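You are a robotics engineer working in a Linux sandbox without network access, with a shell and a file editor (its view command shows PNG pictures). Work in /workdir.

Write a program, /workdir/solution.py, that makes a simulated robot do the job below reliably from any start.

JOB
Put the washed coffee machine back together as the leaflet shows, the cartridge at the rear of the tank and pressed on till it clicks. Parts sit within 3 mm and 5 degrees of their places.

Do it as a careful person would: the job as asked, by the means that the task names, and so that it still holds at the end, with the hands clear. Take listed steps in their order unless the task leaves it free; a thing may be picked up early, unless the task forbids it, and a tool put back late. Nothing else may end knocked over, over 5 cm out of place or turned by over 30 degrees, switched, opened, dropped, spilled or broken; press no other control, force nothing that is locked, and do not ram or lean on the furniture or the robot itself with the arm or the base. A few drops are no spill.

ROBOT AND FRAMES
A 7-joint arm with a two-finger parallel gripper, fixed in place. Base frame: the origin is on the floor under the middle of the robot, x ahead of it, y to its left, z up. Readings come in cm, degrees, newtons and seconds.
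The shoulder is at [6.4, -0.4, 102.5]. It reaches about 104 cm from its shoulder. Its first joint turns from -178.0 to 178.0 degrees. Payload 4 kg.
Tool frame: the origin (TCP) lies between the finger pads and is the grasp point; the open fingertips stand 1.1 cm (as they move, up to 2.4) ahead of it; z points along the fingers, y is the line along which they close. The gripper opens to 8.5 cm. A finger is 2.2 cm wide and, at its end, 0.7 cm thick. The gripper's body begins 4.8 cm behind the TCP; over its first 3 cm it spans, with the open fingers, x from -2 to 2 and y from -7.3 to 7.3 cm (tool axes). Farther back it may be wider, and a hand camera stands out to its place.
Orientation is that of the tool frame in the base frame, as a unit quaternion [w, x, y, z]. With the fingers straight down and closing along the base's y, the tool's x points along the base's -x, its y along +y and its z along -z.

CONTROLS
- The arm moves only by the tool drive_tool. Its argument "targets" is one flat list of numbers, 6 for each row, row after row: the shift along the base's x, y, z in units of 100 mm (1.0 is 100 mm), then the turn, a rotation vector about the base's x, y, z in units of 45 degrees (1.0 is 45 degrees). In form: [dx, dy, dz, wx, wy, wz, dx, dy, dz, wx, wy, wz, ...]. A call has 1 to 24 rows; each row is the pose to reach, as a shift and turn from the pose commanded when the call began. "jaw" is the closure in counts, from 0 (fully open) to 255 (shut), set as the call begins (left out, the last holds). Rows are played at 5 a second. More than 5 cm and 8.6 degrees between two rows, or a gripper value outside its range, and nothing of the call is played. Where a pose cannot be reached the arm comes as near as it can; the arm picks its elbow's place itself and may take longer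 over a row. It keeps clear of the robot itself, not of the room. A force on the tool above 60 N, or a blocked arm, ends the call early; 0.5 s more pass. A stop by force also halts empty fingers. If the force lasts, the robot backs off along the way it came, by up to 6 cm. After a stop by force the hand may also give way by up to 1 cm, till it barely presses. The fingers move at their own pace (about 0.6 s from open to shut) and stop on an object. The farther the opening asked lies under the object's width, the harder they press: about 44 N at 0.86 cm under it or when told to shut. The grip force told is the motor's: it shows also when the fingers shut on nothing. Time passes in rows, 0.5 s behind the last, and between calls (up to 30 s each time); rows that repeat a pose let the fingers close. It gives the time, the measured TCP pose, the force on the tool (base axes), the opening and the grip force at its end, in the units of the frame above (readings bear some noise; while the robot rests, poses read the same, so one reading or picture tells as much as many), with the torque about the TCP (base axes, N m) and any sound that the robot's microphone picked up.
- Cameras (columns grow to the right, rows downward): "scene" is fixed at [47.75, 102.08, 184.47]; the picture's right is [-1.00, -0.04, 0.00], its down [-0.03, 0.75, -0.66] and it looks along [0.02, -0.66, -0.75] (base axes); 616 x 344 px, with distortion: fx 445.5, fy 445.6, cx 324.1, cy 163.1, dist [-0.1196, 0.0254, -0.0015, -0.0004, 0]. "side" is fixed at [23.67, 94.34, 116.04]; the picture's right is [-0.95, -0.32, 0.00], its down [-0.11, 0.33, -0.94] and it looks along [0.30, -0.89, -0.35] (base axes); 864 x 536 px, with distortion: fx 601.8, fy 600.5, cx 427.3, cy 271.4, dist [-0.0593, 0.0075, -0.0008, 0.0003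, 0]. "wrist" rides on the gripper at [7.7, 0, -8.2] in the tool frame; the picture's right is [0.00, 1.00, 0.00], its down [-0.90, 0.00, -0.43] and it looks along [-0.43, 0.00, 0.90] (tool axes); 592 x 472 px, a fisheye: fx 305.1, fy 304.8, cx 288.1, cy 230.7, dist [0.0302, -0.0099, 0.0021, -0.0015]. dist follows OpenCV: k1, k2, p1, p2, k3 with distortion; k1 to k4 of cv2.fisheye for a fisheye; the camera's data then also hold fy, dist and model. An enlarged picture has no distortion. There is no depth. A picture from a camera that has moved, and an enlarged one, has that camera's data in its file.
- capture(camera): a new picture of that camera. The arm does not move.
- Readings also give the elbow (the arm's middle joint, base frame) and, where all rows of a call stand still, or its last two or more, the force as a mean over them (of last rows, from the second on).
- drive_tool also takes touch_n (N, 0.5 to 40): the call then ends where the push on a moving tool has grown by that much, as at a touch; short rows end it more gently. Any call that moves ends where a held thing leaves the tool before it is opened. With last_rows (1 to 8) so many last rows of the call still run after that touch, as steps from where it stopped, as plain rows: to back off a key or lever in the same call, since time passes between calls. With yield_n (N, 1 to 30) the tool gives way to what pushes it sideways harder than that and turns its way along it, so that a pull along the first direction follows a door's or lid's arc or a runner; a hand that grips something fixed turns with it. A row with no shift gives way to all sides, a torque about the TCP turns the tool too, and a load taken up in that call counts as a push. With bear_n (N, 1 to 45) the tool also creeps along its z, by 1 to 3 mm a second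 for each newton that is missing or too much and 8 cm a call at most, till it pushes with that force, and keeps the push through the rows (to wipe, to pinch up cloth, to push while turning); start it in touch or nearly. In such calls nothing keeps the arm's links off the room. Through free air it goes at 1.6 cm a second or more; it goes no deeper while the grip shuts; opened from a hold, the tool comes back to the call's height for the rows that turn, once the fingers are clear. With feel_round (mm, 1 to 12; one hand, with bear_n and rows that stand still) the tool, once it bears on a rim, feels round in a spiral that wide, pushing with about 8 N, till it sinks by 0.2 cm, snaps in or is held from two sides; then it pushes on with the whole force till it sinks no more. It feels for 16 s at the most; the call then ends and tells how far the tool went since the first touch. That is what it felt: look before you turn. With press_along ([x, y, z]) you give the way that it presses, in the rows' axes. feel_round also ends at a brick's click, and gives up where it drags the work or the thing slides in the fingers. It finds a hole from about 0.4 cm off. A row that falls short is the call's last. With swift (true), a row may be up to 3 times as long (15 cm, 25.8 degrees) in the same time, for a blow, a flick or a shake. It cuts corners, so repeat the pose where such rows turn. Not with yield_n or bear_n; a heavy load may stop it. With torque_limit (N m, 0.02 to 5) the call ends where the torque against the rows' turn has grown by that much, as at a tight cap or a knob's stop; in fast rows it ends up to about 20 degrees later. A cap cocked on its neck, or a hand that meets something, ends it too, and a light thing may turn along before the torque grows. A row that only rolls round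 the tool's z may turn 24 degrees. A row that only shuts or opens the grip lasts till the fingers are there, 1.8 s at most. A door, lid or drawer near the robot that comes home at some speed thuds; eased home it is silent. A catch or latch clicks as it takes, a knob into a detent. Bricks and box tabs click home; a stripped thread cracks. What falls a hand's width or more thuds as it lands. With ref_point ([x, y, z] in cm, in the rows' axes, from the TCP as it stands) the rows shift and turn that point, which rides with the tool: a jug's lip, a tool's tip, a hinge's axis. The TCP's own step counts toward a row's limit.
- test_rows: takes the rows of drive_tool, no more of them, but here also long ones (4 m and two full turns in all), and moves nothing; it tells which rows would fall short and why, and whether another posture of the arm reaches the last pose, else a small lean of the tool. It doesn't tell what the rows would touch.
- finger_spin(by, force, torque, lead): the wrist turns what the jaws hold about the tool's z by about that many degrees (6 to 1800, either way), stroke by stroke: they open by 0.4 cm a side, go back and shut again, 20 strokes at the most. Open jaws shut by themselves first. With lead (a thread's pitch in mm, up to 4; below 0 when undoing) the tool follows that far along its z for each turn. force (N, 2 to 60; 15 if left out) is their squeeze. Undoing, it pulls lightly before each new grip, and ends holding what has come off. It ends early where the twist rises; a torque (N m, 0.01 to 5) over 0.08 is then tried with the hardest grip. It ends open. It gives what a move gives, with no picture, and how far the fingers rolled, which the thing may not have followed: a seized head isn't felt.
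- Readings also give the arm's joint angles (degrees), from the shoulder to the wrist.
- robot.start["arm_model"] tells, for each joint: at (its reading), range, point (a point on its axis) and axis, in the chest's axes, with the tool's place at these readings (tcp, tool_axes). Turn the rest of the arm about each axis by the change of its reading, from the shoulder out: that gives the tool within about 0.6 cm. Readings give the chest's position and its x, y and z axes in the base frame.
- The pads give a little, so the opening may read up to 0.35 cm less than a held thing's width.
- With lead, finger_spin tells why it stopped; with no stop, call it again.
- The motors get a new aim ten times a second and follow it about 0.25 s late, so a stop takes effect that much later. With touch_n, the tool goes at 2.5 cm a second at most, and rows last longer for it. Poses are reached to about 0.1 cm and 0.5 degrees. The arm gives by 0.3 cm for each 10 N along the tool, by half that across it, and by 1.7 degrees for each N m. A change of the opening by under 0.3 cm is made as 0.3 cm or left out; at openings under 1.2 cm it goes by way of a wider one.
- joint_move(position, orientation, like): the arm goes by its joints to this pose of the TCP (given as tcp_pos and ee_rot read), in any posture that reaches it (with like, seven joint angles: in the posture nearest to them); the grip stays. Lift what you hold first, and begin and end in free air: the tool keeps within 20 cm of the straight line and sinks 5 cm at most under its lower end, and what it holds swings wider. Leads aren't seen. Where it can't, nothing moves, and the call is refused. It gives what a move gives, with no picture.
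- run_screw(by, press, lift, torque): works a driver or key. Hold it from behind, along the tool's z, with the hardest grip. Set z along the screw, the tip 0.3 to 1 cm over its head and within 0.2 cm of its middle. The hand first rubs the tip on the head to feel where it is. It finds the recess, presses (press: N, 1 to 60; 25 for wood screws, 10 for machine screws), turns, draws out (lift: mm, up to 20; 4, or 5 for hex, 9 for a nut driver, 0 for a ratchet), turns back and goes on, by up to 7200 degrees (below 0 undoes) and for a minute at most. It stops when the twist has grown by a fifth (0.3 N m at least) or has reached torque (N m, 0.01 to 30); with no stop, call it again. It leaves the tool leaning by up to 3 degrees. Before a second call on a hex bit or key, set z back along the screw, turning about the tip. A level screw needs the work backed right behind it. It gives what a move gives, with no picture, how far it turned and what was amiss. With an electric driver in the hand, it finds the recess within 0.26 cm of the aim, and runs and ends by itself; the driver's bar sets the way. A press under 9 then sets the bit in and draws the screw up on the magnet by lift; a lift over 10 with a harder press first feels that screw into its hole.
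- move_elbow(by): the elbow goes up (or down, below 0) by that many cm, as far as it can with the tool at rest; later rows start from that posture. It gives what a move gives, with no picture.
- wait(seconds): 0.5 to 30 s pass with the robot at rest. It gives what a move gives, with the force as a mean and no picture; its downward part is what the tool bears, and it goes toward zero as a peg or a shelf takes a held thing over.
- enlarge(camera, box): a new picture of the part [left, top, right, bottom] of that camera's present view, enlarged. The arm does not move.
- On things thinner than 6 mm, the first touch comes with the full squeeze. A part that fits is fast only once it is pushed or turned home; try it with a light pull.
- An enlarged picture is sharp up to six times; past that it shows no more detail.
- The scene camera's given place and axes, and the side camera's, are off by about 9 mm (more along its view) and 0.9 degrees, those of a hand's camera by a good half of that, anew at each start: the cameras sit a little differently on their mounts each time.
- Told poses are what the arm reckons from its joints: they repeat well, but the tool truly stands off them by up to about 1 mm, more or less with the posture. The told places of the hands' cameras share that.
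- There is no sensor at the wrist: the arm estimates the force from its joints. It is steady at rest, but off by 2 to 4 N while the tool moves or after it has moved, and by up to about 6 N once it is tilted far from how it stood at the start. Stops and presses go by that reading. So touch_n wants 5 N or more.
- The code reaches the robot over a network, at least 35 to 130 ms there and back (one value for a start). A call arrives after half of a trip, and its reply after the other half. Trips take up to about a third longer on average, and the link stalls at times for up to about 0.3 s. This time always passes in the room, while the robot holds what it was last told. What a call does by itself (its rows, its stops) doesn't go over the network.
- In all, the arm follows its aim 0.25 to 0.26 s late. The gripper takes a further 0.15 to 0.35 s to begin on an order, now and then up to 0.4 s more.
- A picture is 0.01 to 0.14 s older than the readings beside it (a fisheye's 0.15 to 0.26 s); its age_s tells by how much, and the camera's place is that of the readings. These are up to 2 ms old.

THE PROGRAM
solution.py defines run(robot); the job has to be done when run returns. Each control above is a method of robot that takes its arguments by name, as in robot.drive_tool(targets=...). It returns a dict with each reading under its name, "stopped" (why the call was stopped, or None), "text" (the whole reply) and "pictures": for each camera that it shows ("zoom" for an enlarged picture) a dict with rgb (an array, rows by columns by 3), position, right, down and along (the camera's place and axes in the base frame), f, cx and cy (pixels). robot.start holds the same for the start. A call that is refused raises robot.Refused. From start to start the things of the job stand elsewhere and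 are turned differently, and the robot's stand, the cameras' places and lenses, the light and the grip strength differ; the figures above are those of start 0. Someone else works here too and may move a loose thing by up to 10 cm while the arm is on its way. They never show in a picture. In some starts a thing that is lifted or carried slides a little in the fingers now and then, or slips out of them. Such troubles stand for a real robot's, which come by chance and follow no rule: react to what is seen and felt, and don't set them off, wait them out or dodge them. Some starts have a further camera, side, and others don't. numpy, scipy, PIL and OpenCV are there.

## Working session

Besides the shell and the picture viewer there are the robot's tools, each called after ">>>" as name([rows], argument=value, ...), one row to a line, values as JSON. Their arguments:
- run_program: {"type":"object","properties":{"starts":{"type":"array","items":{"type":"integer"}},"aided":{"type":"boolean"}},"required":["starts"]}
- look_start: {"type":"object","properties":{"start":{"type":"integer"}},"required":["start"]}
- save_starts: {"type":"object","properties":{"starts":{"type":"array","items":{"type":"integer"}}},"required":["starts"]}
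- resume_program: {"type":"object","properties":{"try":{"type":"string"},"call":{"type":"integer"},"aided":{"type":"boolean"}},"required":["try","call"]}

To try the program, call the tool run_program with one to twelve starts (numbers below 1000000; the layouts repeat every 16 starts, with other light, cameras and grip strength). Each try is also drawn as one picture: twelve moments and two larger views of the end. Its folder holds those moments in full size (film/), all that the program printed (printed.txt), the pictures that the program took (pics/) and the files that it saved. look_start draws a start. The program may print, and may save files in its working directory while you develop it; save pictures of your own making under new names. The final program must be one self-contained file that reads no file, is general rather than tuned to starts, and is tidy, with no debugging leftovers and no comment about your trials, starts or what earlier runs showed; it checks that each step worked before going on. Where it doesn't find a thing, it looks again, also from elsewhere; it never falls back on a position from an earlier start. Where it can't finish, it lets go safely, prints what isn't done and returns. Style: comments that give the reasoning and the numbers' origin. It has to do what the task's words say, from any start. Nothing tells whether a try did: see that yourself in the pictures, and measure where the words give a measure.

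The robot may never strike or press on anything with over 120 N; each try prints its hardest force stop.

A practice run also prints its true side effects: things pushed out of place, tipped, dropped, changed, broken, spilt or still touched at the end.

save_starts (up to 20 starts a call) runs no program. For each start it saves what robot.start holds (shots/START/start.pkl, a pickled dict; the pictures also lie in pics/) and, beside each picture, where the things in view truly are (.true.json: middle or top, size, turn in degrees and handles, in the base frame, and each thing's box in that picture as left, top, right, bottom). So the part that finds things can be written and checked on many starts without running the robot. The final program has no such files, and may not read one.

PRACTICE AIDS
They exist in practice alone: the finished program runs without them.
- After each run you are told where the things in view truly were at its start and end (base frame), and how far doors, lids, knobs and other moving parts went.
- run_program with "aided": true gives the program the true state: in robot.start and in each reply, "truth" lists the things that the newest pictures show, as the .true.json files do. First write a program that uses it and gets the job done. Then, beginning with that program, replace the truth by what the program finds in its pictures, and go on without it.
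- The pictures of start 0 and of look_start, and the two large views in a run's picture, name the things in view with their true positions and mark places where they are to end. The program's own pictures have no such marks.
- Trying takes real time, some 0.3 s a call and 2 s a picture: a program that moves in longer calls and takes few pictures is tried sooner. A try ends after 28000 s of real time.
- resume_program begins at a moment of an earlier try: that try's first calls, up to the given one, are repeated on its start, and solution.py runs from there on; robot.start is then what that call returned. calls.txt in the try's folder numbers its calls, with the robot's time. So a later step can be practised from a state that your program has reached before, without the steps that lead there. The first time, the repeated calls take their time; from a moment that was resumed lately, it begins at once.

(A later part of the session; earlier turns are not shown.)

View /workdir/tmp/a.png

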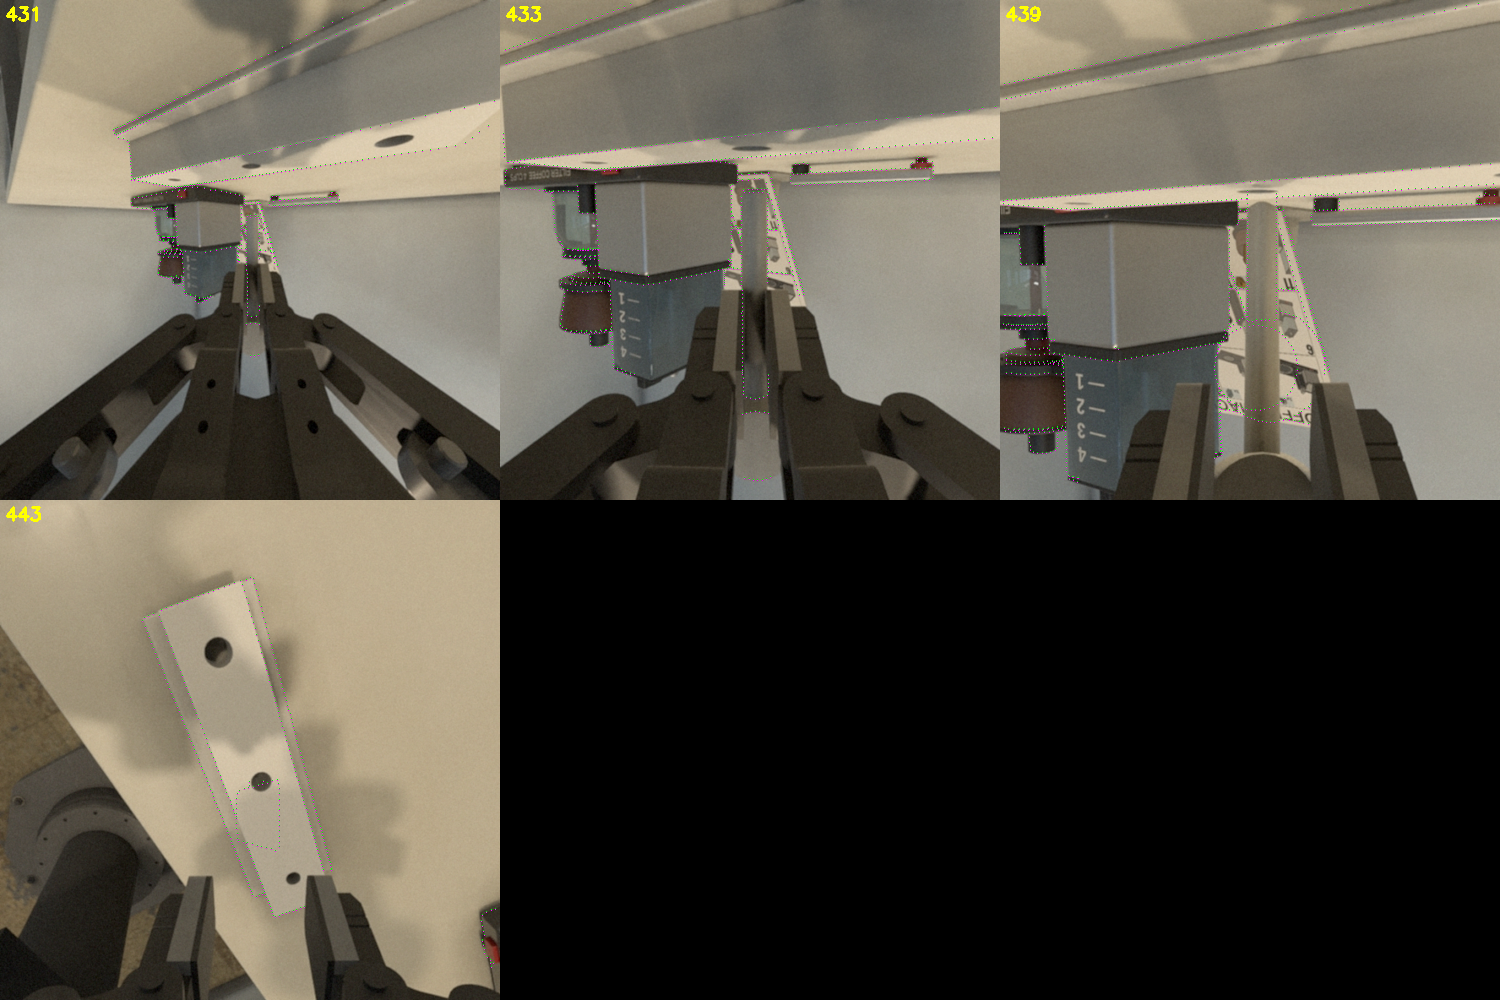

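```bash
cd /workdir && for r in runs/016_* runs/017_* runs/021_* runs/022_*; do [ -f $r/log.txt ] || continue; echo "== $r"; awk '/> take scoop/{f=1} /> take outlet/{f=0} f' $r/log.txt | grep -E 'next_step .*c|< put scoop|PRINT|< lower' | grep -v '> next' | sed 's/; machine.*//' | cut -c1-170 | head -14; done 2>&1 | grep -vE '^\[.*next_step t\[' | head -190
```

```text
== runs/016_start0
[ 347  723.8]  < next_step block[70f2.0 c3.2] block[10 c0.0] machine[10f2.0 c2.8] grips [-0.05 -0.04  3.73]a-0w0.8/c0.0 [-0.09  0.    8.26]a-90w1.8/c0.7 (1.5s)
[ 356  744.5]  < lower 0 (0.0s)
[ 358  748.9] < put scoop: d[-0.04  0.26 -3.88] yaw 0.2 tilt 0.0/0
[ 358  748.9]  < next_step block[0 c0.0] machine[0f2.0 c2.6] grips [0.   0.   8.25]a-90w1.8/c0.7 (0.4s)
[ 365  758.8] PRINT Trying again: the scoop is not where it was.
[ 378  773.5]  < next_step block[8 c0.0] machine[0f2.0 c2.6] grips [0.   0.   8.25]a-90w1.8/c0.7 (0.5s)
[ 389  792.7]  < next_step machine[0f2.0 c2.6] grips [0.05 0.01 8.28]a-90w1.8/c0.0 (0.0s)
[ 396  815.3]  < lower 0 (0.0s)
[ 398  819.1] < put scoop: d[-0.08  0.06 -4.13] yaw 0.4 tilt 0.0/0
== runs/016_start1
[ 755 1697.5]  < lower 0 (0.0s)
[ 757 1702.3] < put scoop: d[ 0.09 -0.04 -1.18] yaw 0.0 tilt 90.0/90
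[ 769 1739.2]  < next_step block[40f1.0 c1.2] block[0 c0.0] machine[0f2.0 c2.6] grips [-0.03  0.25  3.84]a-0w0.8/c0.0 [0.   0.   8.25]a-90w1.8/c0.7 (1.6s)
[ 776 1768.7]  < lower 0 (0.0s)
[ 778 1773.1] < put scoop: d[-0.21  0.13 -4.03] yaw -0.1 tilt 0.0/1
[ 778 1773.1]  < next_step block[0 c0.0] machine[0f2.0 c2.6] grips [0.   0.   8.25]a-90w1.8/c0.7 (0.3s)
[ 784 1781.0] PRINT Trying again: the scoop has been moved.
[ 784 1781.0]  < next_step block[11 c0.0] machine[0f2.0 c2.6] grips [0.   0.   8.25]a-90w1.8/c0.7 (0.4s)
[ 795 1796.6]  < next_step machine[1f2.0 c2.6] grips [0.05 0.01 8.24]a-90w1.8/c0.0 (0.1s)
[ 802 1818.4]  < lower 0 (0.0s)
[ 804 1821.9] < put scoop: d[ 0.19 -0.26 -4.33] yaw -0.0 tilt 0.0/1
== runs/016_start13
[ 345  709.9] PRINT Trying again: there is no free way for the arm.
[ 351  729.7]  < lower 0 (0.0s)
[ 353  734.2] < put scoop: d[-0.01  0.06 -1.04] yaw 0.0 tilt 90.0/91
[ 366  761.4]  < next_step block[40f1.0 c1.2] block[0 c0.0] machine[0f2.0 c2.6] grips [0.03 0.18 3.85]a0w0.8/c0.0 [0.   0.   8.25]a-90w1.8/c0.7 (1.3s)
[ 373  792.1]  < lower 0 (0.0s)
[ 375  796.3] < put scoop: d[ 0.04  0.05 -3.89] yaw 0.5 tilt 0.0/1
[ 375  796.3]  < next_step block[0 c0.0] machine[0f2.0 c2.6] grips [0.   0.   8.25]a-90w1.8/c0.7 (0.2s)
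[ 381  804.5] PRINT Trying again: the scoop has been moved.
[ 381  804.5]  < next_step block[10 c0.0] machine[0f2.0 c2.6] grips [0.   0.   8.25]a-90w1.8/c0.7 (0.2s)
[ 392  819.1]  < next_step machine[1f2.0 c2.6] grips [0.05 0.01 8.3 ]a-90w1.8/c0.0 (0.0s)
== runs/016_start2
[ 355  698.3]  < next_step block[60f1.0 c1.8] block[0 c0.0] machine[0f2.0 c2.6] grips [ 0.03 -0.1   3.91]a0w0.8/c0.0 [0.   0.   8.25]a-90w1.8/c0.7 (1.1s)
[ 362  718.3]  < lower 0 (0.0s)
[ 364  722.7] < put scoop: d[-0.    0.08 -3.96] yaw -0.6 tilt 0.0/0
[ 364  722.7]  < next_step block[0 c0.0] machine[0f2.0 c2.6] grips [0.   0.   8.25]a-90w1.8/c0.7 (0.3s)
[ 370  730.9] PRINT Trying again: the scoop has been moved.
[ 370  730.9]  < next_step block[6 c0.0] machine[0f2.0 c2.6] grips [0.   0.   8.25]a-90w1.8/c0.7 (0.3s)
[ 381  745.5]  < next_step machine[0f2.0 c2.6] grips [-0.01  0.02  8.31]a-90w1.8/c0.0 (0.0s)
[ 390  769.0]  < lower 0 (0.0s)
[ 392  772.6] < put scoop: d[ 0.05 -0.03 -4.21] yaw -0.6 tilt 0.0/0
== runs/016_start3
[ 348  717.7]  < next_step block[50f1.0 c1.5] block[0 c0.0] machine[0f2.0 c2.7] grips [0.03 0.06 3.83]a0w0.8/c0.0 [0.   0.   8.25]a-90w1.8/c0.7 (1.2s)
[ 356  745.4]  < lower 0 (0.0s)
[ 358  749.8] < put scoop: d[-0.12 -0.26 -4.08] yaw -0.4 tilt 0.0/1
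[ 358  749.8]  < next_step block[0 c0.0] machine[0f2.0 c2.7] grips [0.   0.   8.25]a-90w1.8/c0.7 (0.3s)
[ 364  758.4] PRINT Trying again: the scoop has been moved.
[ 364  758.4]  < next_step block[8 c0.0] machine[0f2.0 c2.7] grips [0.   0.   8.25]a-90w1.8/c0.7 (0.2s)
[ 375  773.3]  < next_step machine[0f2.0 c2.7] grips [-0.02  0.04  8.28]a-90w1.8/c0.0 (0.0s)
[ 382  791.8]  < lower 0 (0.0s)
[ 384  795.5] < put scoop: d[ 0.   -0.01 -4.33] yaw 0.3 tilt 0.0/0
== runs/016_start4
[ 427  900.5]  < lower 0 (0.0s)
[ 429  904.8] < put scoop: d[ 0.08 -0.04 -1.14] yaw 0.0 tilt 90.0/90
[ 442  934.6]  < next_step block[40f1.0 c1.2] block[0 c0.0] machine[0f2.0 c2.6] grips [0.09 0.25 3.87]a0w0.8/c0.0 [0.   0.   8.25]a90w1.8/c0.7 (1.2s)
[ 449  967.7]  < lower 0 (0.0s)
[ 451  972.1] < put scoop: d[ 0.02 -0.07 -3.99] yaw -0.5 tilt 0.0/1
[ 451  972.1]  < next_step block[0 c0.0] machine[0f2.0 c2.6] grips [0.   0.   8.25]a90w1.8/c0.7 (0.2s)
[ 457  979.5] PRINT Trying again: the scoop has been moved.
[ 457  979.5]  < next_step block[9 c0.0] machine[0f2.0 c2.6] grips [0.   0.   8.25]a90w1.8/c0.7 (0.3s)
[ 468  994.7]  < next_step machine[0f2.0 c2.7] grips [-0.    0.04  8.26]a90w1.8/c0.0 (0.0s)
[ 475 1015.5]  < lower 0 (0.0s)
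[ 477 1019.1] < put scoop: d[-0.02 -0.24 -4.29] yaw -0.1 tilt 0.0/0
== runs/016_start7
== runs/016_start9
[ 358  750.8]  < lower 0 (0.0s)
[ 360  755.2] < put scoop: d[ 0.05 -0.07 -1.2 ] yaw 0.0 tilt 90.0/90
[ 373  781.5]  < next_step block[40f0.5 c1.5] block[0 c0.0] machine[0f2.0 c2.6] grips [0.   0.12 3.84]a-180w0.8/c0.0 [0.   0.   8.25]a-90w1.8/c0.7 (1.3s)
[ 382  804.0]  < lower 0 (0.0s)
[ 384  808.4] < put scoop: d[ 0.14 -0.04 -4.05] yaw 0.2 tilt 0.0/0
[ 384  808.4]  < next_step block[0 c0.0] machine[0f2.0 c2.6] grips [0.   0.   8.25]a-90w1.8/c0.7 (0.6s)
[ 391  819.9] PRINT Trying again: the scoop has been moved.
[ 391  819.9]  < next_step block[8 c0.0] machine[0f2.0 c2.6] grips [0.   0.   8.25]a-90w1.8/c0.7 (0.6s)
[ 402  835.3]  < next_step machine[0f2.0 c2.6] grips [-0.    0.02  8.38]a-90w1.8/c0.0 (0.0s)
[ 409  859.7]  < lower 0 (0.0s)
[ 411  863.5] < put scoop: d[ 0.02  0.04 -4.4 ] yaw 0.2 tilt 0.0/0
== runs/017_start10
[ 352  727.7]  < next_step block[70f2.0 c2.8] block[0 c0.0] machine[0f2.0 c2.6] grips [ 0.04 -0.28  3.85]a0w0.8/c0.0 [0.   0.   8.25]a-90w1.8/c0.7 (1.2s)
[ 360  750.6]  < lower 0 (0.0s)
[ 363  754.9] < put scoop: d[-0.16  0.12 -0.01] yaw 0.0 tilt 9.6/11
[ 363  754.9]  < next_step block[10 c0.0] machine[0f2.0 c2.6] grips [0.   0.   8.25]a-90w1.8/c0.7 (0.3s)
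[ 375  774.0]  < next_step machine[0f2.0 c2.5] grips [ 0.01 -0.03  8.3 ]a-90w1.8/c0.0 (0.0s)
[ 383  797.6]  < lower 0 (0.0s)
[ 385  801.1] < put scoop: d[ 0.06  0.16 -4.25] yaw -0.1 tilt 0.0/0
== runs/017_start11
[ 358  756.5]  < next_step block[67f1.5 c2.4] block[0 c0.0] machine[0f2.0 c2.6] grips [-0.02  0.5   3.81]a-0w0.8/c0.0 [0.   0.   8.25]a90w1.8/c0.7 (1.3s)
[ 367  783.1]  < lower 0 (0.0s)
[ 370  787.6] < put scoop: d[-0.01 -0.    0.  ] yaw 0.4 tilt 7.4/8
[ 370  787.6]  < next_step block[7 c0.0] machine[0f2.0 c2.6] grips [0.   0.   8.25]a90w1.8/c0.7 (0.3s)
[ 382  808.8]  < next_step machine[0f2.0 c2.7] grips [-0.07  0.02  8.27]a90w1.8/c0.0 (0.0s)
[ 384  816.9]   PRINT HEARD 384 thud scoop
[ 384  816.9] PRINT Trying again: the scoop has slipped out of the fingers.
[ 385  821.4]  PRINT HEARD 385 thud, thud None
[ 412  856.4]  <! next_step Trouble('no grip gets the scoop to its place')
[ 412  856.4] PRINT Trying again: no grip gets the scoop to its place.
[ 412  856.4]  <! next_step Trouble('no grip gets the scoop to its place')
[ 412  856.4] PRINT Trying again: no grip gets the scoop to its place.
[ 412  856.4]  <! next_step Trouble('no grip gets the scoop to its place')
== runs/017_start12
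[ 430  853.1]  < next_step block[80f2.0 c5.4] block[0 c0.0] machine[0f2.0 c2.7] grips [ 0.04 -0.34  2.28]a-180w0.8/c0.0 [0.   0.   8.25]a-90w1.8/c0.7 (2.6s)
[ 437  883.6]  < lower 0 (0.0s)
[ 440  887.9] < put scoop: d[ 0.36 -0.13 -0.12] yaw -0.1 tilt 10.5/11
[ 440  887.9]  < next_step block[10 c0.1] machine[0f2.0 c2.7] grips [0.   0.   8.25]a-90w1.8/c0.7 (0.3s)
[ 453  912.0]  < next_step machine[0f2.0 c2.7] grips [0.06 0.01 8.31]a-90w1.8/c0.0 (0.0s)
[ 460  933.3]  < lower 0.9124626621878775 (0.0s)
[ 461  934.7] PRINT Trying again: the scoop stops 0.9 cm short.
[ 461  934.7]  < next_step machine[0f2.0 c2.7] grips [0.08 0.01 8.29]a-90w1.8/c0.0 (0.0s)
[ 467  941.8]  < lower 0.9748582635502174 (0.0s)
[ 468  943.1] PRINT Trying again: the scoop stops 1.0 cm short.
[ 468  943.1]  < next_step block[0 c0.0] block[0 c0.0] machine[0f2.0 c2.7] grips [0.07 0.01 8.29]a-90w1.8/c0.0 [0.07 0.01 8.29]a-90w1.8/c0.0 (1.2s)
[ 476  972.3]  < lower 0 (0.0s)
[ 479  976.4] < put scoop: d[-0.03  0.06 -0.19] yaw -0.3 tilt 2.2/2
== runs/017_start14
== runs/017_start15
[ 354  765.5]  <! next_step Trouble('no grip gets the scoop to its place')
[ 354  765.5] PRINT Trying again: no grip gets the scoop to its place.
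[ 354  765.5]  <! next_step Trouble('no grip gets the scoop to its place')
[ 354  765.5] PRINT Trying again: no grip gets the scoop to its place.
[ 354  765.5]  <! next_step Trouble('no grip gets the scoop to its place')
[ 354  765.5] PRINT Trying again: no grip gets the scoop to its place.
[ 354  765.5]  <! next_step Trouble('no grip gets the scoop to its place')
[ 354  765.5] PRINT Trying again: no grip gets the scoop to its place.
[ 354  765.5]  <! next_step Trouble('no grip gets the scoop to its place')
[ 354  765.5] PRINT Trying again: no grip gets the scoop to its place.
[ 354  765.5]  <! next_step Trouble('no grip gets the scoop to its place')
[ 354  765.5] PRINT Trying again: no grip gets the scoop to its place.
[ 354  765.5]  <! next_step Trouble('no grip gets the scoop to its place')
[ 354  765.5] PRINT Trying again: no grip gets the scoop to its place.
== runs/017_start5
[ 394  813.2]  < next_step block[60f1.0 c1.8] block[0 c0.0] machine[0f2.0 c2.6] grips [ 0.04 -0.06  3.89]a-0w0.8/c0.0 [0.   0.   8.25]a-90w1.8/c0.7 (1.4s)
[ 402  841.1]  < lower 0 (0.0s)
[ 405  845.5] < put scoop: d[-0.27  0.1  -0.03] yaw -0.0 tilt 9.0/9
[ 405  845.5]  < next_step block[9 c0.0] machine[0f2.0 c2.6] grips [0.   0.   8.25]a-90w1.8/c0.7 (0.4s)
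[ 418  865.3]  < next_step machine[0f2.0 c2.5] grips [ 0.02 -0.03  8.33]a-90w1.8/c0.0 (0.0s)
[ 426  889.9]  < lower 0 (0.0s)
[ 428  893.6] < put scoop: d[ 0.27 -0.03 -4.26] yaw -0.1 tilt 0.0/0
== runs/017_start6
[ 364  801.2]  < next_step block[50f1.0 c1.5] block[0 c0.0] machine[0f2.0 c3.2] grips [-0.02  0.11  3.82]a0w0.8/c0.0 [0.   0.   8.25]a-90w1.8/c0.7 (1.2s)
[ 372  828.6]  < lower 0 (0.0s)
[ 375  832.8] < put scoop: d[-0.05  0.12  0.03] yaw -0.3 tilt 9.7/11
[ 375  832.8]  < next_step block[10 c0.0] machine[0f2.0 c3.2] grips [0.   0.   8.25]a-90w1.8/c0.7 (0.6s)
[ 388  854.5]  < next_step machine[1f2.0 c3.2] grips [-0.04 -0.01  8.23]a-90w1.8/c0.0 (0.0s)
[ 397  879.5]  < lower 0 (0.0s)
[ 399  883.0] < put scoop: d[ 0.01 -0.18 -4.21] yaw -0.4 tilt 0.0/1
== runs/017_start8
[ 345  716.3] PRINT Trying again: the scoop is not where it was.
[ 361  745.7]  < next_step block[60f1.0 c3.3] block[0 c0.0] machine[0f2.0 c2.6] grips [ 0.01 -0.1   3.9 ]a-180w0.8/c0.0 [0.   0.   8.25]a-90w1.8/c0.7 (1.4s)
[ 364  758.8] PRINT Trying again: the block is not where it was.
[ 367  769.0]  < next_step block[60f1.0 c5.3] block[0 c0.0] machine[0f2.0 c2.6] grips [ 0.01 -0.1   3.9 ]a-180w0.8/c0.0 [0.   0.   8.25]a-90w1.8/c0.7 (2.7s)
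[ 378  799.2]  < lower 0 (0.0s)
[ 381  803.4] < put scoop: d[ 0.07 -0.32 -0.15] yaw -0.7 tilt 11.0/11
[ 381  803.4]  < next_step block[11f0.5 c1.0] machine[0f2.0 c2.6] grips [0.   0.   8.25]a-90w1.8/c0.7 (0.4s)
[ 393  831.8]  < next_step machine[1f2.0 c2.7] grips [0.03 0.05 8.28]a-90w1.8/c0.0 (0.0s)
[ 401  853.8]  < lower 0 (0.0s)
[ 403  857.5] < put scoop: d[-0.06 -0.25 -4.33] yaw -0.1 tilt 0.0/1
== runs/021_start1000
== runs/021_start1001
== runs/021_start1002
== runs/021_start1003
== runs/021_start1004
== runs/021_start1005
== runs/021_start1006
== runs/021_start1007
== runs/021_start1008
== runs/021_start1010
[ 631 1062.7]  < next_step block[60f1.0 c1.9] block[0 c0.0] machine[0f2.0 c2.6] grips [-0.01 -0.07  3.88]a0w0.8/c0.0 [0.   0.   8.25]a-90w1.8/c0.7 (1.2s)
[ 642 1081.8]  < lower 0 (0.0s)
[ 645 1086.1] < put scoop: d[-0.19  0.2   0.05] yaw 0.3 tilt 6.2/8
[ 645 1086.1]  < next_step block[6 c0.0] machine[0f2.0 c2.6] grips [0.   0.   8.25]a-90w1.8/c0.7 (0.3s)
[ 657 1104.6]  < next_step machine[0f2.0 c2.6] grips [0.07 0.01 8.28]a-90w1.8/c0.0 (0.0s)
[ 665 1118.3]   PRINT HEARD 665 thud scoop
[ 668 1120.3]   PRINT DROP scoop h 26 went 9 z 0.7 tilt 86 
[ 668 1120.3] PRINT Trying again: the scoop has slipped out of the fingers.
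[ 683 1152.8]  < next_step block[60f1.0 c1.9] block[0 c0.0] machine[0f2.0 c2.6] grips [0.04 0.1  3.85]a180w0.8/c0.0 [0.   0.   8.25]a90w1.8/c0.7 (1.2s)
[ 693 1181.4]  < lower 0 (0.0s)
[ 696 1185.7] < put scoop: d[-0.33  0.36  0.03] yaw 3.1 tilt 11.9/9
[ 696 1185.7]  < next_step block[12 c0.0] machine[0f2.0 c2.6] grips [0.   0.   8.25]a90w1.8/c0.7 (0.4s)
== runs/021_start1011
== runs/021_start1014
== runs/022_start1016
[ 547 1109.7]  < next_step block[70f1.0 c4.0] block[0 c0.0] machine[0f2.0 c2.6] grips [-0.   -0.23  3.93]a180w0.8/c0.0 [0.   0.   8.25]a-90w1.8/c0.7 (1.4s)
[ 551 1122.5] PRINT Trying again: the block is not where it was.
[ 556 1134.6]  < next_step block[70f1.0 c6.0] block[0 c0.0] machine[0f2.0 c2.6] grips [-0.   -0.23  3.93]a180w0.8/c0.0 [0.   0.   8.25]a-90w1.8/c0.7 (2.7s)
[ 559 1147.5] PRINT Trying again: the block is not where it was.
[ 564 1159.7]  < next_step block[70f1.0 c8.0] block[0 c0.0] machine[0f2.0 c2.6] grips [-0.   -0.23  3.93]a180w0.8/c0.0 [0.   0.   8.25]a-90w1.8/c0.7 (3.4s)
[ 567 1173.4] PRINT Trying again: the block is not where it was.
[ 581 1209.4]  < lower 0 (0.0s)
[ 584 1213.9] < put scoop: d[-0.01 -0.1  -0.06] yaw -0.4 tilt 90.0/90
```

```bash
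cd /workdir && W=200 ./lg 022_start1016 547 620 'fit scoop|> ' | cut -c1-200 | grep -v '\. ' | head -70; python3 dev/show.py 022_start1016 551 559 567 -b
```

```text
[ 547 1109.7] view 547
[ 547 1109.7] < refit_held 0.7859656105324033 scoop: d[ 0.07 0.08 -0.04] yaw -0.1 tilt 90.0/90 (0.0s)
[ 547 1109.7] < take scoop: d[ 0.07 0.08 -0.04] yaw -0.1 tilt 90.0/90; machine: d[ 0.1 0.05 -0.06] yaw -0.4 tilt 0.0/0 (3.6s)
[ 551 1122.5] view 551
[ 551 1122.5] <! refit Trouble('the block is not where it was')
[ 551 1122.5] <! travel Trouble('the block is not where it was')
[ 551 1122.5] <! put Trouble('the block is not where it was')
[ 551 1122.5] PRINT Trying again: the block is not where it was.
[ 556 1134.6] view 556
[ 556 1134.6] < find_in_holder False (0.0s)
[ 556 1134.6] < find True (0.2s)
[ 559 1147.5] view 559
[ 559 1147.5] <! refit Trouble('the block is not where it was')
[ 559 1147.5] <! travel Trouble('the block is not where it was')
[ 559 1147.5] <! put Trouble('the block is not where it was')
[ 559 1147.5] PRINT Trying again: the block is not where it was.
[ 564 1159.7] view 564
[ 564 1159.7] < find_in_holder False (0.0s)
[ 564 1159.7] < find True (0.2s)
[ 567 1173.4] view 567
[ 567 1173.4] <! refit Trouble('the block is not where it was')
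[ 567 1173.4] <! travel Trouble('the block is not where it was')
[ 567 1173.4] <! put Trouble('the block is not where it was')
[ 567 1173.4] PRINT Trying again: the block is not where it was.
[ 572 1185.6] view 572
[ 572 1185.6] < find_in_holder False (0.0s)
[ 572 1185.6] < find True (0.2s)
[ 576 1196.7] view 576
[ 576 1196.7] < refit 0.3551003830549273 machine: d[-0.01 -0.14 -0.06] yaw 0.1 tilt 0.0/0 (0.4s)
[ 578 1204.2] view 578
[ 578 1204.2] < refit_held 0.7828404568934842 scoop: d[ 0.01 -0.1 0.13] yaw 0.0 tilt 90.3/88 (0.0s)
[ 578 1204.2] < line_up None scoop: d[ 0.01 -0.1 0.13] yaw 0.0 tilt 90.3/88; machine: d[-0.01 -0.14 -0.06] yaw 0.1 tilt 0.0/0 (0.1s)
[ 581 1209.4] < lower 0 (0.0s)
[ 584 1213.9] view 584
[ 584 1213.9] < refit 0.09429613386596805 scoop: d[-0.01 -0.1 -0.06] yaw -0.4 tilt 90.0/90 (0.0s)
[ 584 1213.9] < put scoop: d[-0.01 -0.1 -0.06] yaw -0.4 tilt 90.0/90; machine: d[-0.01 -0.14 -0.06] yaw 0.1 tilt 0.0/0 (5.3s)
[ 589 1222.7] view 589
[ 589 1222.7] < refit 0.03287256018865406 scoop: d[ 0.01 -0.09 -0.06] yaw -0.5 tilt 90.0/90 (0.0s)
[ 590 1222.7] view 590
[ 590 1222.7] < refit 0.13438878998270334 machine: d[ 0.02 -0.16 -0.06] yaw 0.4 tilt 0.0/0 (0.3s)
[ 592 1228.3] view 592
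[ 592 1228.3] < refit 0.08123621360870535 scoop: d[ 0.03 -0.14 -0.06] yaw -0.2 tilt 90.0/90 (0.0s)
[ 594 1231.6] view 594
[ 594 1231.6] < refit 0.06890260045399353 scoop: d[-0.02 -0.18 -0.06] yaw -0.1 tilt 90.0/90 (0.0s)
[ 598 1237.9] view 598
[ 598 1237.9] < refit_held 0.81783916216749 scoop: d[-0.01 -0.18 -0.11] yaw -0.3 tilt 90.1/90 (0.0s)
[ 598 1237.9] < take scoop: d[-0.01 -0.18 -0.11] yaw -0.3 tilt 90.1/90; machine: d[ 0.02 -0.16 -0.06] yaw 0.4 tilt 0.0/0 (3.1s)
[ 605 1251.1] view 605
[ 605 1251.1] < refit 0.0733897467372951 (0.1s)
[ 607 1258.3] view 607
[ 607 1258.3] < refit_held 0.7480705352166467 scoop: d[ 0.1 -0.12 0.15] yaw -0.3 tilt 0.2/0 (0.0s)
[ 607 1258.3] < refit 0.04350312990669444 (0.0s)
[ 607 1258.3] < line_up None scoop: d[ 0.1 -0.12 0.15] yaw -0.3 tilt 0.2/0; machine: d[ 0.02 -0.16 -0.06] yaw 0.4 tilt 0.0/0 (0.1s)
[ 610 1265.3] < lower 0 (0.0s)
[ 613 1269.8] view 613
[ 613 1269.8] <! refit Trouble('the scoop is not where it was')
[ 613 1269.8] <! put Trouble('the scoop is not where it was')
[ 613 1269.8] PRINT Trying again: the scoop is not where it was.
[ 618 1282.9] view 618
[ 618 1282.9] < find_in_holder False (0.0s)
[ 618 1282.9] < find True (0.5s)
```

```bash
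cd /workdir && cat src/c_vision.py
```

```text
from b_parts import *


# ----------------------------------------------------------------------------------------
# Pictures.
# ----------------------------------------------------------------------------------------
def camera_pose(picture):
    return frame(picture['position'], picture['right'], picture['down'], picture['along'])


def lens_pixels(picture, points):
    """Where points, given in the camera's frame, fall in a picture that has lens distortion."""
    matrix = np.array([[picture['f'], 0, picture['cx']], [0, picture['fy'], picture['cy']], [0, 0, 1]])
    project = cv2.fisheye.projectPoints if picture['model'] == 'fisheye' else cv2.projectPoints
    points = np.ascontiguousarray(points, float).reshape(-1, 1, 3)
    return project(points, np.zeros(3), np.zeros(3), matrix, np.array(picture['dist'], float))[0][:, 0]


def sample(image, uv):
    """The image's values at the pixel positions in an array of rows by columns by 2."""
    uv = uv.astype(np.float32)
    return cv2.remap(image, uv[..., 0], uv[..., 1], cv2.INTER_LINEAR, borderMode=cv2.BORDER_REPLICATE)


def tones(rgb):
    """Log brightness, redness and blueness. A change of light or exposure only shifts these."""
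    r, g, b = np.moveaxis(np.log(cv2.GaussianBlur(rgb.astype(np.float32), (0, 0), 1.0) + 8), -1, 0)
    return np.stack([(r + g + b) / 3, r - g, b - g], -1)


# How much the bare table varies in those three within a picture.
TABLE_SPREAD = np.array([0.22, 0.025, 0.035], np.float32)


def table_likeness(tone, table):
    return np.exp(-0.5 * np.sum(((tone - table) / TABLE_SPREAD) ** 2, -1))


def table_tone(tone):
    """The commonest of the light ones among these tones: the floor and most parts are darker."""
    tone = tone[::len(tone) // 600 + 1]
    tone = tone[tone[:, 0] > np.percentile(tone[:, 0], 85) - 0.5]
    like = table_likeness(tone[:, None], tone)
    weights = like[like.sum(1).argmax()]
    return weights @ tone / weights.sum()


def find_table(pictures):
    """The table's frame: the rectangle of its size that covers most of what has its colour.
    That is the commonest light colour round the spot that the scene camera is aimed at."""
    span = np.arange(-170, 171.0)
    x, y = np.meshgrid(span, span)
    ground = np.stack([x, y, np.full_like(x, TABLE_HEIGHT)], -1)
    _, _, sight, eye = camera_pose(pictures['scene'])[:3].T
    aimed_at = np.linalg.norm(ground - eye - sight * (TABLE_HEIGHT - eye[2]) / sight[2], axis=-1) < 35
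    evidence = np.zeros(x.shape, np.float32)
    for picture in (pictures['scene'], pictures['wrist']):
        local = apply(inv(camera_pose(picture)), ground)
        uv = lens_pixels(picture, local).reshape(*x.shape, 2)
        seen = (local[..., 2] > 0.6 * np.linalg.norm(local, axis=-1)) & np.all(
            (uv > 0) & (uv < picture['rgb'].shape[1::-1]), -1)
        if seen[aimed_at].mean() > 0.25:
            tone = sample(tones(picture['rgb']), uv)
            # Things hide parts of the table, so another colour tells less than its own does.
            evidence += seen * (table_likeness(tone, table_tone(tone[seen & aimed_at])) - 0.15)
    best = (-np.inf, None)
    for yaw in range(0, 180, 2):
        turned = cv2.getRotationMatrix2D((170, 170), yaw, 1)
        cover = cv2.blur(cv2.warpAffine(evidence, turned, x.shape), tuple(2 * TABLE_HALF.astype(int) + 1))
        _, score, _, spot = cv2.minMaxLoc(cover)
        if score > best[0]:
            middle = cv2.invertAffineTransform(turned) @ [*spot, 1] - 170
            best = (score, shift(*middle, TABLE_HEIGHT) @ turn(Z, yaw))
    table = best[1]
    return table if table[:2, 1] @ table[:2, 3] > 0 else table @ turn(Z, 180)


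class Camera:
    """The wrist camera. `mount` is how it truly sits against its told pose; see `fit`."""

    def __init__(self, robot, tool, table):
        self.robot, self.lens, self.table = robot, robot.start['pictures']['wrist'], table
        self.on_tool = inv(tool) @ camera_pose(self.lens)
        self.mount = np.eye(4)

    def view(self, tool, opening, middle, radius):
        """An enlarged picture of the ball round `middle`, as far as the camera sees it."""
        local = apply(inv(tool @ self.on_tool), middle)
        size = np.array(self.lens['rgb'].shape[1::-1])
        half = np.clip(self.lens['f'] * np.arctan2(radius, np.linalg.norm(local)), 45, size[1] / 2 - 1)
        centre = np.clip(lens_pixels(self.lens, local)[0], half, size - half)
        box = [int(v) for v in (*(centre - half), *(centre + half))]
        picture = self.robot.enlarge(camera='wrist', box=box)['pictures']['zoom']
        return View(picture, self, tool, opening)


class View:
    """A picture without distortion, with the pose and opening that the hand had."""

    def __init__(self, picture, camera, tool, opening):
        self.rgb, self.camera, self.tool, self.maps = picture['rgb'], camera, tool, {}
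        # The camera's told place is off against the TCP's by a millimetre or two that doesn't turn
        # with the hand, so it is reckoned from the TCP.
        self.told, self.f = camera_pose(picture), picture['f']
        self.told[:3, 3] = apply(tool, camera.on_tool[:3, 3])
        self.centre = np.array([picture['cx'], picture['cy']])
        self.size = np.array(self.rgb.shape[1::-1])
        self.fingers = finger_model(round(opening, 1))
        # Bodies whose edges a search is to pass over.
        self.known = []

    @property
    def pose(self):
        return self.told @ self.camera.mount

    def light(self):
        """Log brightness makes edges in shade and in light alike; the offset holds the grain down."""
        return np.log(self.rgb.astype(np.float32) / 255 + 0.12)

    def tone(self):
        """The picture's tones less those of the table in it."""
        tone = tones(self.rgb)
        uv = np.stack(np.meshgrid(*[np.arange(4, size, 8) for size in self.size]), -1).reshape(-1, 2)
        table = self.camera.table
        spots = apply(inv(table), self.point_at(uv, table[2, 3]))
        uv = uv[np.all(np.abs(spots[:, :2]) < TABLE_HALF, 1)] if np.mean(np.abs(spots[:, :2]) < TABLE_HALF) > 0.6 else uv
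        return tone - table_tone(tone[uv[:, 1], uv[:, 0]]).astype(np.float32)

    def point_at(self, uv, height):
        """Where the rays through these pixels reach that height."""
        pose = self.pose
        rays = (uv - self.centre) / self.f @ pose[:3, :2].T + pose[:3, 2]
        return pose[:3, 3] + rays * (height - pose[2, 3]) / np.minimum(rays[..., 2:], -1e-3)

    def nears(self, body, more=0.0):
        """Whether the ball round a body, made larger by `more`, reaches into the picture."""
        middle = apply(body[1], body[0].middle)
        scale = self.scale(middle)
        off = np.abs(self.pixels(middle) - self.size / 2) - self.size / 2
        return scale < self.f / 3 and off.max() < (body[0].reach + more) * scale

    def pixels(self, points):
        local = apply(inv(self.pose), points)
        return local[..., :2] / np.maximum(local[..., 2:], 1e-3) * self.f + self.centre

    def scale(self, point):
        """Pixels to a centimetre at that point."""
        return self.f / max(apply(inv(self.pose), point)[2], 1e-3)

    def shows(self, points, bodies=()):
        """Which points are in the picture, and behind neither a finger nor a body (model, pose)."""
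        uv = self.pixels(points)
        seen = np.all((uv > 3) & (uv < self.size - 4), 1)
        for model, pose in [(self.fingers, self.tool), *bodies]:
            back = inv(pose)
            seen[seen] = ~model.hides(apply(back, self.pose[:3, 3]), apply(back, points[seen]))
        return seen

    def edges(self, body, others):
        """The body's visible edges, a point every 5 pixels: points and directions in its own frame."""
        model, pose = body
        middle = apply(pose, model.middle)
        contour = model.contour(apply(inv(pose), self.pose[:3, 3]), max(5 / self.scale(middle), model.reach / 60))
        seen = self.shows(apply(pose, contour['points']), [other for other in others if other is not body])
        return {key: value[seen] for key, value in contour.items()}

    def steps_across(self, uv, normals, reach):
        """The six strongest steps in colour along each normal: where (pixels), and how clear (0 to 1)."""
        offsets = np.arange(-reach, reach + 1.0)
        lines = uv[:, None] + offsets[:, None] * normals[:, None]
        beside = normals[:, None, ::-1] * [-1, 1]
        profile = sum(sample(self.light, lines + k * beside) for k in range(-2, 3)) / 5
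        slope = np.linalg.norm(gaussian_filter1d(profile, 0.9, axis=1, order=1), axis=2)
        a, b, c = slope[:, :-2], slope[:, 1:-1], slope[:, 2:]
        peaks = np.where((b > a) & (b >= c), b, 0)
        places = offsets[1:-1] + np.clip(0.5 * (a - c) / np.minimum(a - 2 * b + c, -1e-9), -0.5, 0.5)
        best = np.argsort(-peaks, 1)[:, :6]
        return np.take_along_axis(places, best, 1), np.take_along_axis(peaks, best, 1)


# ----------------------------------------------------------------------------------------
# Fitting a model's edges to pictures.
# ----------------------------------------------------------------------------------------
# The slope of log brightness, per pixel, at which an edge counts half: twice that of the grain.
FAINT_EDGE = 0.03
# A thing that is there has 0.6 to 0.9 of its edges borne out, a wrong guess mostly under 0.45.
GOOD, SURE, SEEN = 0.68, 0.58, 0.45


class Guess:
    """Bodies (model, pose) that move as one, and how far they may be off: `give` holds cm and
    degrees along and about the axes of the frame `about`. `fit` corrects the poses, and sets
    `support` to the share of their edges that the pictures bear out."""

    def __init__(self, bodies, give, about):
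        self.bodies, self.give, self.about = list(bodies), np.array(give, float), about
        self.motion, self.support, self.count = np.eye(4), 0.0, 0

    @property
    def pose(self):
        return self.bodies[0][1]

    def move(self, motion):
        self.bodies = [(model, motion @ pose) for model, pose in self.bodies]
        self.about, self.motion = motion @ self.about, motion @ self.motion


def fit(views, guesses, others, spread=0.5, calibrate=False):
    """Moves the guesses till their edges lie on those in the pictures; `others` may hide them.
    `spread` is how far from its model edge a picture edge is looked for at first (cm). With
    `calibrate`, which takes views from several sides, the camera's mount and the height that
    all the guesses stand at are corrected too."""
    camera = views[0].camera
    # The mount is said to be off by about 0.5 cm and 0.5 degrees.
    give = np.concatenate([guess.give for guess in guesses] + [calibrate * np.r_[[0.6] * 6, 2.0]])
    weights, total = 1 / np.maximum(give, 1e-4) ** 2, np.zeros(len(give))
    for step, width in enumerate(np.geomspace(spread, 0.04, 4 + int(4 * spread ** 0.5 * (1 + calibrate)))):
        if step % 2 == 0:
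            bodies = [body for guess in guesses for body in guess.bodies] + others
            edges = [(view, g, b, view.edges(body, bodies)) for view in views
                     for g, guess in enumerate(guesses) for b, body in enumerate(guess.bodies) if view.nears(body)]
        rows = []
        for view, g, b, edge in edges:
            if len(edge['points']) > 3:
                own, common, *found = edge_rows(view, guesses[g].bodies[b][1], edge, guesses[g].about, width)
                slopes = np.zeros((len(own), len(give)))
                slopes[:, 6 * g:6 * g + 6], slopes[:, -7:] = own, common
                rows.append((slopes, *found, np.full(len(own), g)))
        if not rows:
            return
        slopes, offsets, strength, widths, owner = (np.concatenate(column) for column in zip(*rows))
        clear = strength ** 2 / (strength ** 2 + FAINT_EDGE ** 2)
        change = np.zeros(len(give))
        for _ in range(4):
            # Each point weighs the steps near it, strong ones more, against having no edge at all.
            nearness = np.exp(-0.5 * ((offsets - (slopes @ change)[:, None]) / widths[:, None]) ** 2)
            belief = clear * (1 + np.minimum(strength / 0.1, 2)) * nearness
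            belief /= belief.sum(1, keepdims=True) + 0.15
            # Neighbouring points share their errors, so ten of them count as one.
            weighted = slopes.T / widths ** 2 / 10
            change = np.linalg.solve(weighted * belief.sum(1) @ slopes + np.diag(weights),
                                     weighted @ np.sum(belief * offsets, 1) - weights * total)
        total += change
        borne_out = np.max(clear * nearness ** 0.5, 1)
        for g, guess in enumerate(guesses):
            guess.move(shift(0, 0, change[-1]) @ guess.about @ twist(change[6 * g:6 * g + 6]) @ inv(guess.about))
            guess.count = np.sum(owner == g)
            # A few points prove little: ten without an edge are counted in.
            guess.support = borne_out[owner == g].sum() / (guess.count + 10)
        if calibrate:
            camera.mount = camera.mount @ twist(change[-7:-1])


def refine(views, guess, others, spread):
    """The best of several fits of a guess. The first keeps to the nearest edges, as a wide search
    may slide onto a neighbouring line; the others have to do clearly better. While the fit is
    poor, more are begun to either side along each way that the guess may give."""
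    steps = [sign * 1.5 * guess.give * axis for axis in np.eye(6)[guess.give > 0.1] for sign in (-1, 1)]
    best = None
    for count, (step, width) in enumerate([(np.zeros(6), 0.12), (np.zeros(6), spread)] + [(s, 0.25) for s in steps]):
        if count > 1 and best.support > GOOD:
            break
        trial = copy.copy(guess)
        trial.move(guess.about @ twist(step) @ inv(guess.about))
        fit(views, [trial], others, width)
        if best is None or trial.support > best.support + 0.03:
            best = trial
    return best


def edge_rows(view, pose, edge, about, width):
    """For each edge point: how it moves across its edge with its body's pose, and with the mount
    and the height; the steps found across it (cm), their strengths, and the width they count in."""
    points = apply(pose, edge['points'])
    uv = view.pixels(points)
    tangent = unit(view.pixels(points + 0.01 * edge['tangent'] @ pose[:3, :3].T) - uv)
    normals = tangent[:, ::-1] * [-1, 1]
    local = apply(inv(view.pose), points)
    scale = view.f / local[:, 2]
    offsets, strength = view.steps_across(uv, normals, min(int(3 * width * scale.mean()) + 4, 120))
    across = np.column_stack([normals, -np.sum(normals * local[:, :2], 1) / local[:, 2]])
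    turned = across @ (inv(about) @ view.pose)[:3, :3].T
    own = np.hstack([turned, np.radians(np.cross(apply(inv(about), points), turned))])
    common = np.column_stack([-across, -np.radians(np.cross(local, across)), across @ view.pose[2, :3]])
    return own, common, offsets / scale[:, None], strength, np.maximum(width, 1 / scale)


# ----------------------------------------------------------------------------------------
# Searching pictures for a part.
# ----------------------------------------------------------------------------------------
# The parts' colours as ranges of the three tones less the table's, from pictures in varied light.
COLOURS = {
    'dark': [(-9, -0.6), (-0.09, 0.02), (-0.02, 0.2)],
    'brown': [(-9, -0.5), (0.08, 0.55), (-0.4, 0.02)],
    'gold': [(-9, 9), (0.05, 0.7), (-9, -0.45)],
    'red': [(-1.5, 9), (0.22, 9), (-0.15, 0.15)],
    'blue': [(-1.5, 9), (-9, -0.16), (0.2, 9)],
    'teal': [(-1.1, -0.3), (-0.25, -0.06), (0.03, 0.2)],
    'glass': [(-0.7, -0.1), (-0.14, -0.03), (0.0, 0.08)],
    'steel': [(-0.9, 9), (-0.06, 0.005), (0.025, 0.13)],
    'white': [(-0.7, 9), (-0.035, 0.005), (0.025, 0.08)],
    'paper': [(-1.5, 9), (-0.06, 0.03), (0.025, 0.13)],
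}
DIRECTIONS = 8
# A search covers tiles of this many cells to either side; a cell is a 22nd of the part's reach.
TILE = 20


def colour_match(tone, colour):
    """1 inside the colour's ranges, falling to 0 a little outside them."""
    low, high = np.array(COLOURS[colour], np.float32).T
    outside = np.maximum(low - tone, tone - high) / np.array([0.25, 0.03, 0.02], np.float32)
    return np.clip(1 - outside.max(-1), 0, 1)


def colour_support(views, body, others):
    """The share of the body's visible surface that has its colour in the pictures. Glass has it only
    with the table behind it."""
    model, pose = body
    points, face = model.surface(300)
    points, matches = apply(pose, points), [np.zeros(3)]
    for view in filter(lambda view: view.nears(body), views):
        seen = model.facing(apply(inv(pose), view.pose[:3, 3]))[face]
        seen[seen] = view.shows(points[seen], [body, *others])
        clear = seen & (model.colours[face] == 'glass')
        seen[clear] = view.shows(view.point_at(view.pixels(points[clear]), view.camera.table[2, 3]), others)
        tone = sample(view.tone, view.pixels(points)[None])[0]
        matches += [colour_match(tone[seen & (model.colours[face] == colour)], colour)
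                    for colour in set(model.colours)]
    return float(np.concatenate(matches).mean())


def edge_directions(run):
    """The numbers of the maps for edges that run along these steps in a picture."""
    return np.round(np.arctan2(run[..., 0], -run[..., 1]) / np.pi * DIRECTIONS).astype(int) % DIRECTIONS


def known_edges(view, size):
    """For each direction, where in the picture, shrunk to that size, the known bodies have an edge."""
    known = np.zeros((DIRECTIONS, *size[::-1]), bool)
    for body in filter(view.nears, view.known):
        edge = view.edges(body, view.known)
        uv, ahead = (view.pixels(apply(body[1], edge['points'] + step * edge['tangent'])) for step in (0, 0.01))
        column, row = (uv * size / view.size).astype(int).T
        known[edge_directions(ahead - uv), row, column] = True
    return maximum_filter(known, (3, 5, 5), mode=('wrap', 'constant', 'constant'))


def feature_maps(view, level):
    """The picture, shrunk by 2 ** (level / 2), as maps of how well each spot suits an edge of
    each direction, each colour, and the lack of each colour (0 to 100)."""
    if level not in view.maps:
        size = tuple(np.round(view.size / 2 ** (level / 2)).astype(int))
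        light = cv2.resize(view.light, size, interpolation=cv2.INTER_AREA)
        gx, gy = (cv2.Sobel(light, cv2.CV_32F, *order) / 8 for order in ((1, 0), (0, 1)))
        power = np.sum(gx ** 2 + gy ** 2, -1)
        maps = []
        for angle in np.arange(DIRECTIONS) * np.pi / DIRECTIONS:
            share = np.sum((gx * np.cos(angle) + gy * np.sin(angle)) ** 2, -1) / (power + 1e-9)
            edge = cv2.dilate(share ** 3 * power / (power + (1.5 * FAINT_EDGE) ** 2), np.ones((3, 3)))
            # Where there are edges all round, as in print, one more means little.
            maps.append(edge - 0.5 * cv2.blur(edge, (15, 15)))
        maps = list(np.where(known_edges(view, size), np.minimum(maps, 0.15), maps))
        tone = cv2.resize(view.tone, size, interpolation=cv2.INTER_AREA)
        colours = [colour_match(tone, colour) for colour in COLOURS]
        maps = (100 * np.clip(maps + colours + [1 - colour for colour in colours], 0, 1)).astype(np.uint8)
        view.maps[level] = np.pad(maps, ((0, 0), (2 * TILE + 1,) * 2, (2 * TILE + 1,) * 2), constant_values=20)
    return view.maps[level]


@functools.lru_cache(maxsize=None)
def template(model, direction):
    """A model as seen from a direction: 64 edge points, their directions, and 48 points for
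    colour with their maps' numbers, the last 16 of them just outside the outline."""
    eye = model.middle + 6 * model.reach * unit(direction)
    contour = model.contour(eye, model.reach / 25)
    points, face = model.surface(400)
    seen = model.facing(eye)[face] & ~model.hides(eye, points)
    beside = contour['points'] + contour['out'] * model.reach / 8
    free = ~model.hides(eye, beside + model.reach * unit(beside - eye) * 2)

    def evenly(among, count):
        return np.flatnonzero(among)[np.linspace(0, np.sum(among) - 1, count).astype(int)]

    edge, inside, outside = evenly(np.ones(len(free)), 64), evenly(seen, 32), evenly(free, 16)
    maps = [DIRECTIONS + list(COLOURS).index(model.colours[f]) for f in np.r_[face[inside], contour['face'][outside]]]
    return (contour['points'][edge], contour['tangent'][edge], np.concatenate([points[inside], beside[outside]]),
            np.array(maps) + len(COLOURS) * (np.arange(48) >= 32))


def tile_scores(view, model, poses, cell, tile):
    """Slides the pictures of a model at these poses, which share their middle, by up to `tile` steps
    of about a cell each way. Returns the scores by pose, row and column, and the step in pixels."""
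    middle = apply(poses[0], model.middle)
    level = max(0, round(2 * np.log2(cell * view.scale(middle))))
    maps, zoom = feature_maps(view, level), 2 ** (level / 2)
    sights = np.einsum('nji,j->ni', poses[:, :3, :3], unit(view.pose[:3, 3] - middle))
    points, tangents, spots, spot_maps = (np.array(column) for column in zip(
        *[template(model, tuple(sight)) for sight in np.round(3 * sights)]))

    def pixels(local):
        return view.pixels(local @ poses[:, :3, :3].transpose(0, 2, 1) + poses[:, None, :3, 3])

    edge_maps = edge_directions(pixels(points + 0.01 * tangents) - pixels(points))
    windows = np.lib.stride_tricks.sliding_window_view(maps, (2 * tile + 1,) * 2, axis=(1, 2))
    corner = np.round((pixels(np.concatenate([points, spots], 1)) + 0.5) / zoom + 2 * TILE - tile + 0.5).astype(int)
    corner = np.clip(corner, 0, np.array(windows.shape[2:0:-1]) - 1)
    return windows[np.hstack([edge_maps, spot_maps]), corner[..., 1], corner[..., 0]].sum(1, dtype=np.uint16), zoom


def match_tile(view, model, poses, cell):
    """The best score and pose of a model that is slid over a level tile."""
    middle = apply(poses[0], model.middle)
    scores, zoom = tile_scores(view, model, poses, cell, TILE)
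    best, row, column = np.unravel_index(scores.argmax(), scores.shape)
    found = view.point_at(view.pixels(middle) + zoom * (np.array([column, row]) - TILE), middle[2])
    return int(scores.max()), shift(found - middle) @ poses[best]


def search(views, part, rests, around, radius, table):
    """Rough poses of a part resting on the table within the radius, the best first."""
    model = part.model
    cell = max(model.reach / 22, 0.17)
    pitch = 1.8 * TILE * cell
    span = np.arange(-np.ceil(radius / pitch - 0.5), np.ceil(radius / pitch - 0.5) + 1) * pitch
    found = []
    for rest in rests:
        # Turning an upright part by a turn that leaves it the same shows nothing new.
        turns = part.turns if abs(rest[2, 2]) > 0.99 else 1
        turned = np.array([turn(Z, yaw) @ rest for yaw in (np.arange(0, 360 / turns, 7.5) if turns else [0])])
        for x, y in itertools.product(span, span):
            spot = apply(inv(table), around)[:2] + (x, y)
            if np.hypot(x, y) < radius + pitch / 2 and np.all(np.abs(spot) < TABLE_HALF + pitch / 4):
                poses = shift(apply(table, (*spot, 0))) @ turned
                middle = apply(poses[0], model.middle)
                found += [match_tile(view, model, poses, cell) for view in views
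                          if view.nears((model, poses[0]), pitch / 2 - model.reach)
                          and view.scale(middle) * cell > 0.7]
    return [pose for _, pose in sorted(found, key=lambda match: -match[0])]


@functools.lru_cache(maxsize=None)
def all_turns(part):
    """A part, with its middle on the origin, turned every way in steps of about 15 degrees."""
    slants = np.degrees(np.arccos(np.linspace(1, -1, 190)))
    return np.array([turn(Z, 137.5 * k) @ turn(Y, slant) @ turn(Z, spin) @ shift(-part.model.middle)
                     for k, slant in enumerate(slants) for spin in (np.arange(0, 360 / part.turns, 15) if part.turns else [0])])


def search_anyhow(views, part, around, radius, others, height):
    """Rough poses of a part that lies on or in other things, within the radius; the best first.
    Neither its height nor its tilt is known, so space is searched cube by cube in all views together."""
    model, turned, found = part.model, all_turns(part), []
    cell, points = model.reach / 14, model.surface(40)[0]
    cube = cell * (np.indices((15, 15, 15)).reshape(3, -1).T - 7)
    count = int(np.ceil(radius / (15 * cell) - 0.5))

    def gaps(spots):
        return np.min([body.distance(apply(inv(place), spots)) for body, place in others], 0)

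    for centre in around + 15 * cell * (np.indices((2 * count + 1,) * 3).reshape(3, -1).T - count):
        seeing = [view for view in views if view.nears((model, shift(centre - model.middle)), -model.reach / 2)]
        if len(seeing) < 2 or gaps(centre[None])[0] > 2 * model.reach:
            continue
        spots = centre + cube
        spots = spots[(spots[:, 2] > height + 0.3) & (np.abs(gaps(spots) - model.reach / 2) < model.reach / 2 + 1)]
        for poses in np.array_split(shift(centre) @ turned, len(turned) // 190) if len(spots) else []:
            total = 0
            for view in seeing:
                scores, zoom = tile_scores(view, model, poses, cell, 12)
                column, row = np.clip(np.round((view.pixels(spots) - view.pixels(centre)) / zoom).astype(int) + 12, 0, 24).T
                total = total + scores[:, row, column] / np.float32(len(seeing))
            found += [(total[k].max(), shift(spots[total[k].argmax()] - centre) @ poses[k])
                      for k in np.argsort(-total.max(1))[:12]]
    for _, pose in sorted(found, key=lambda match: -match[0]):
        surface = apply(pose, points)
        if surface[:, 2].min() > height - 3 * cell and abs(gaps(surface).min()) < 3 * cell:
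            yield pose
```

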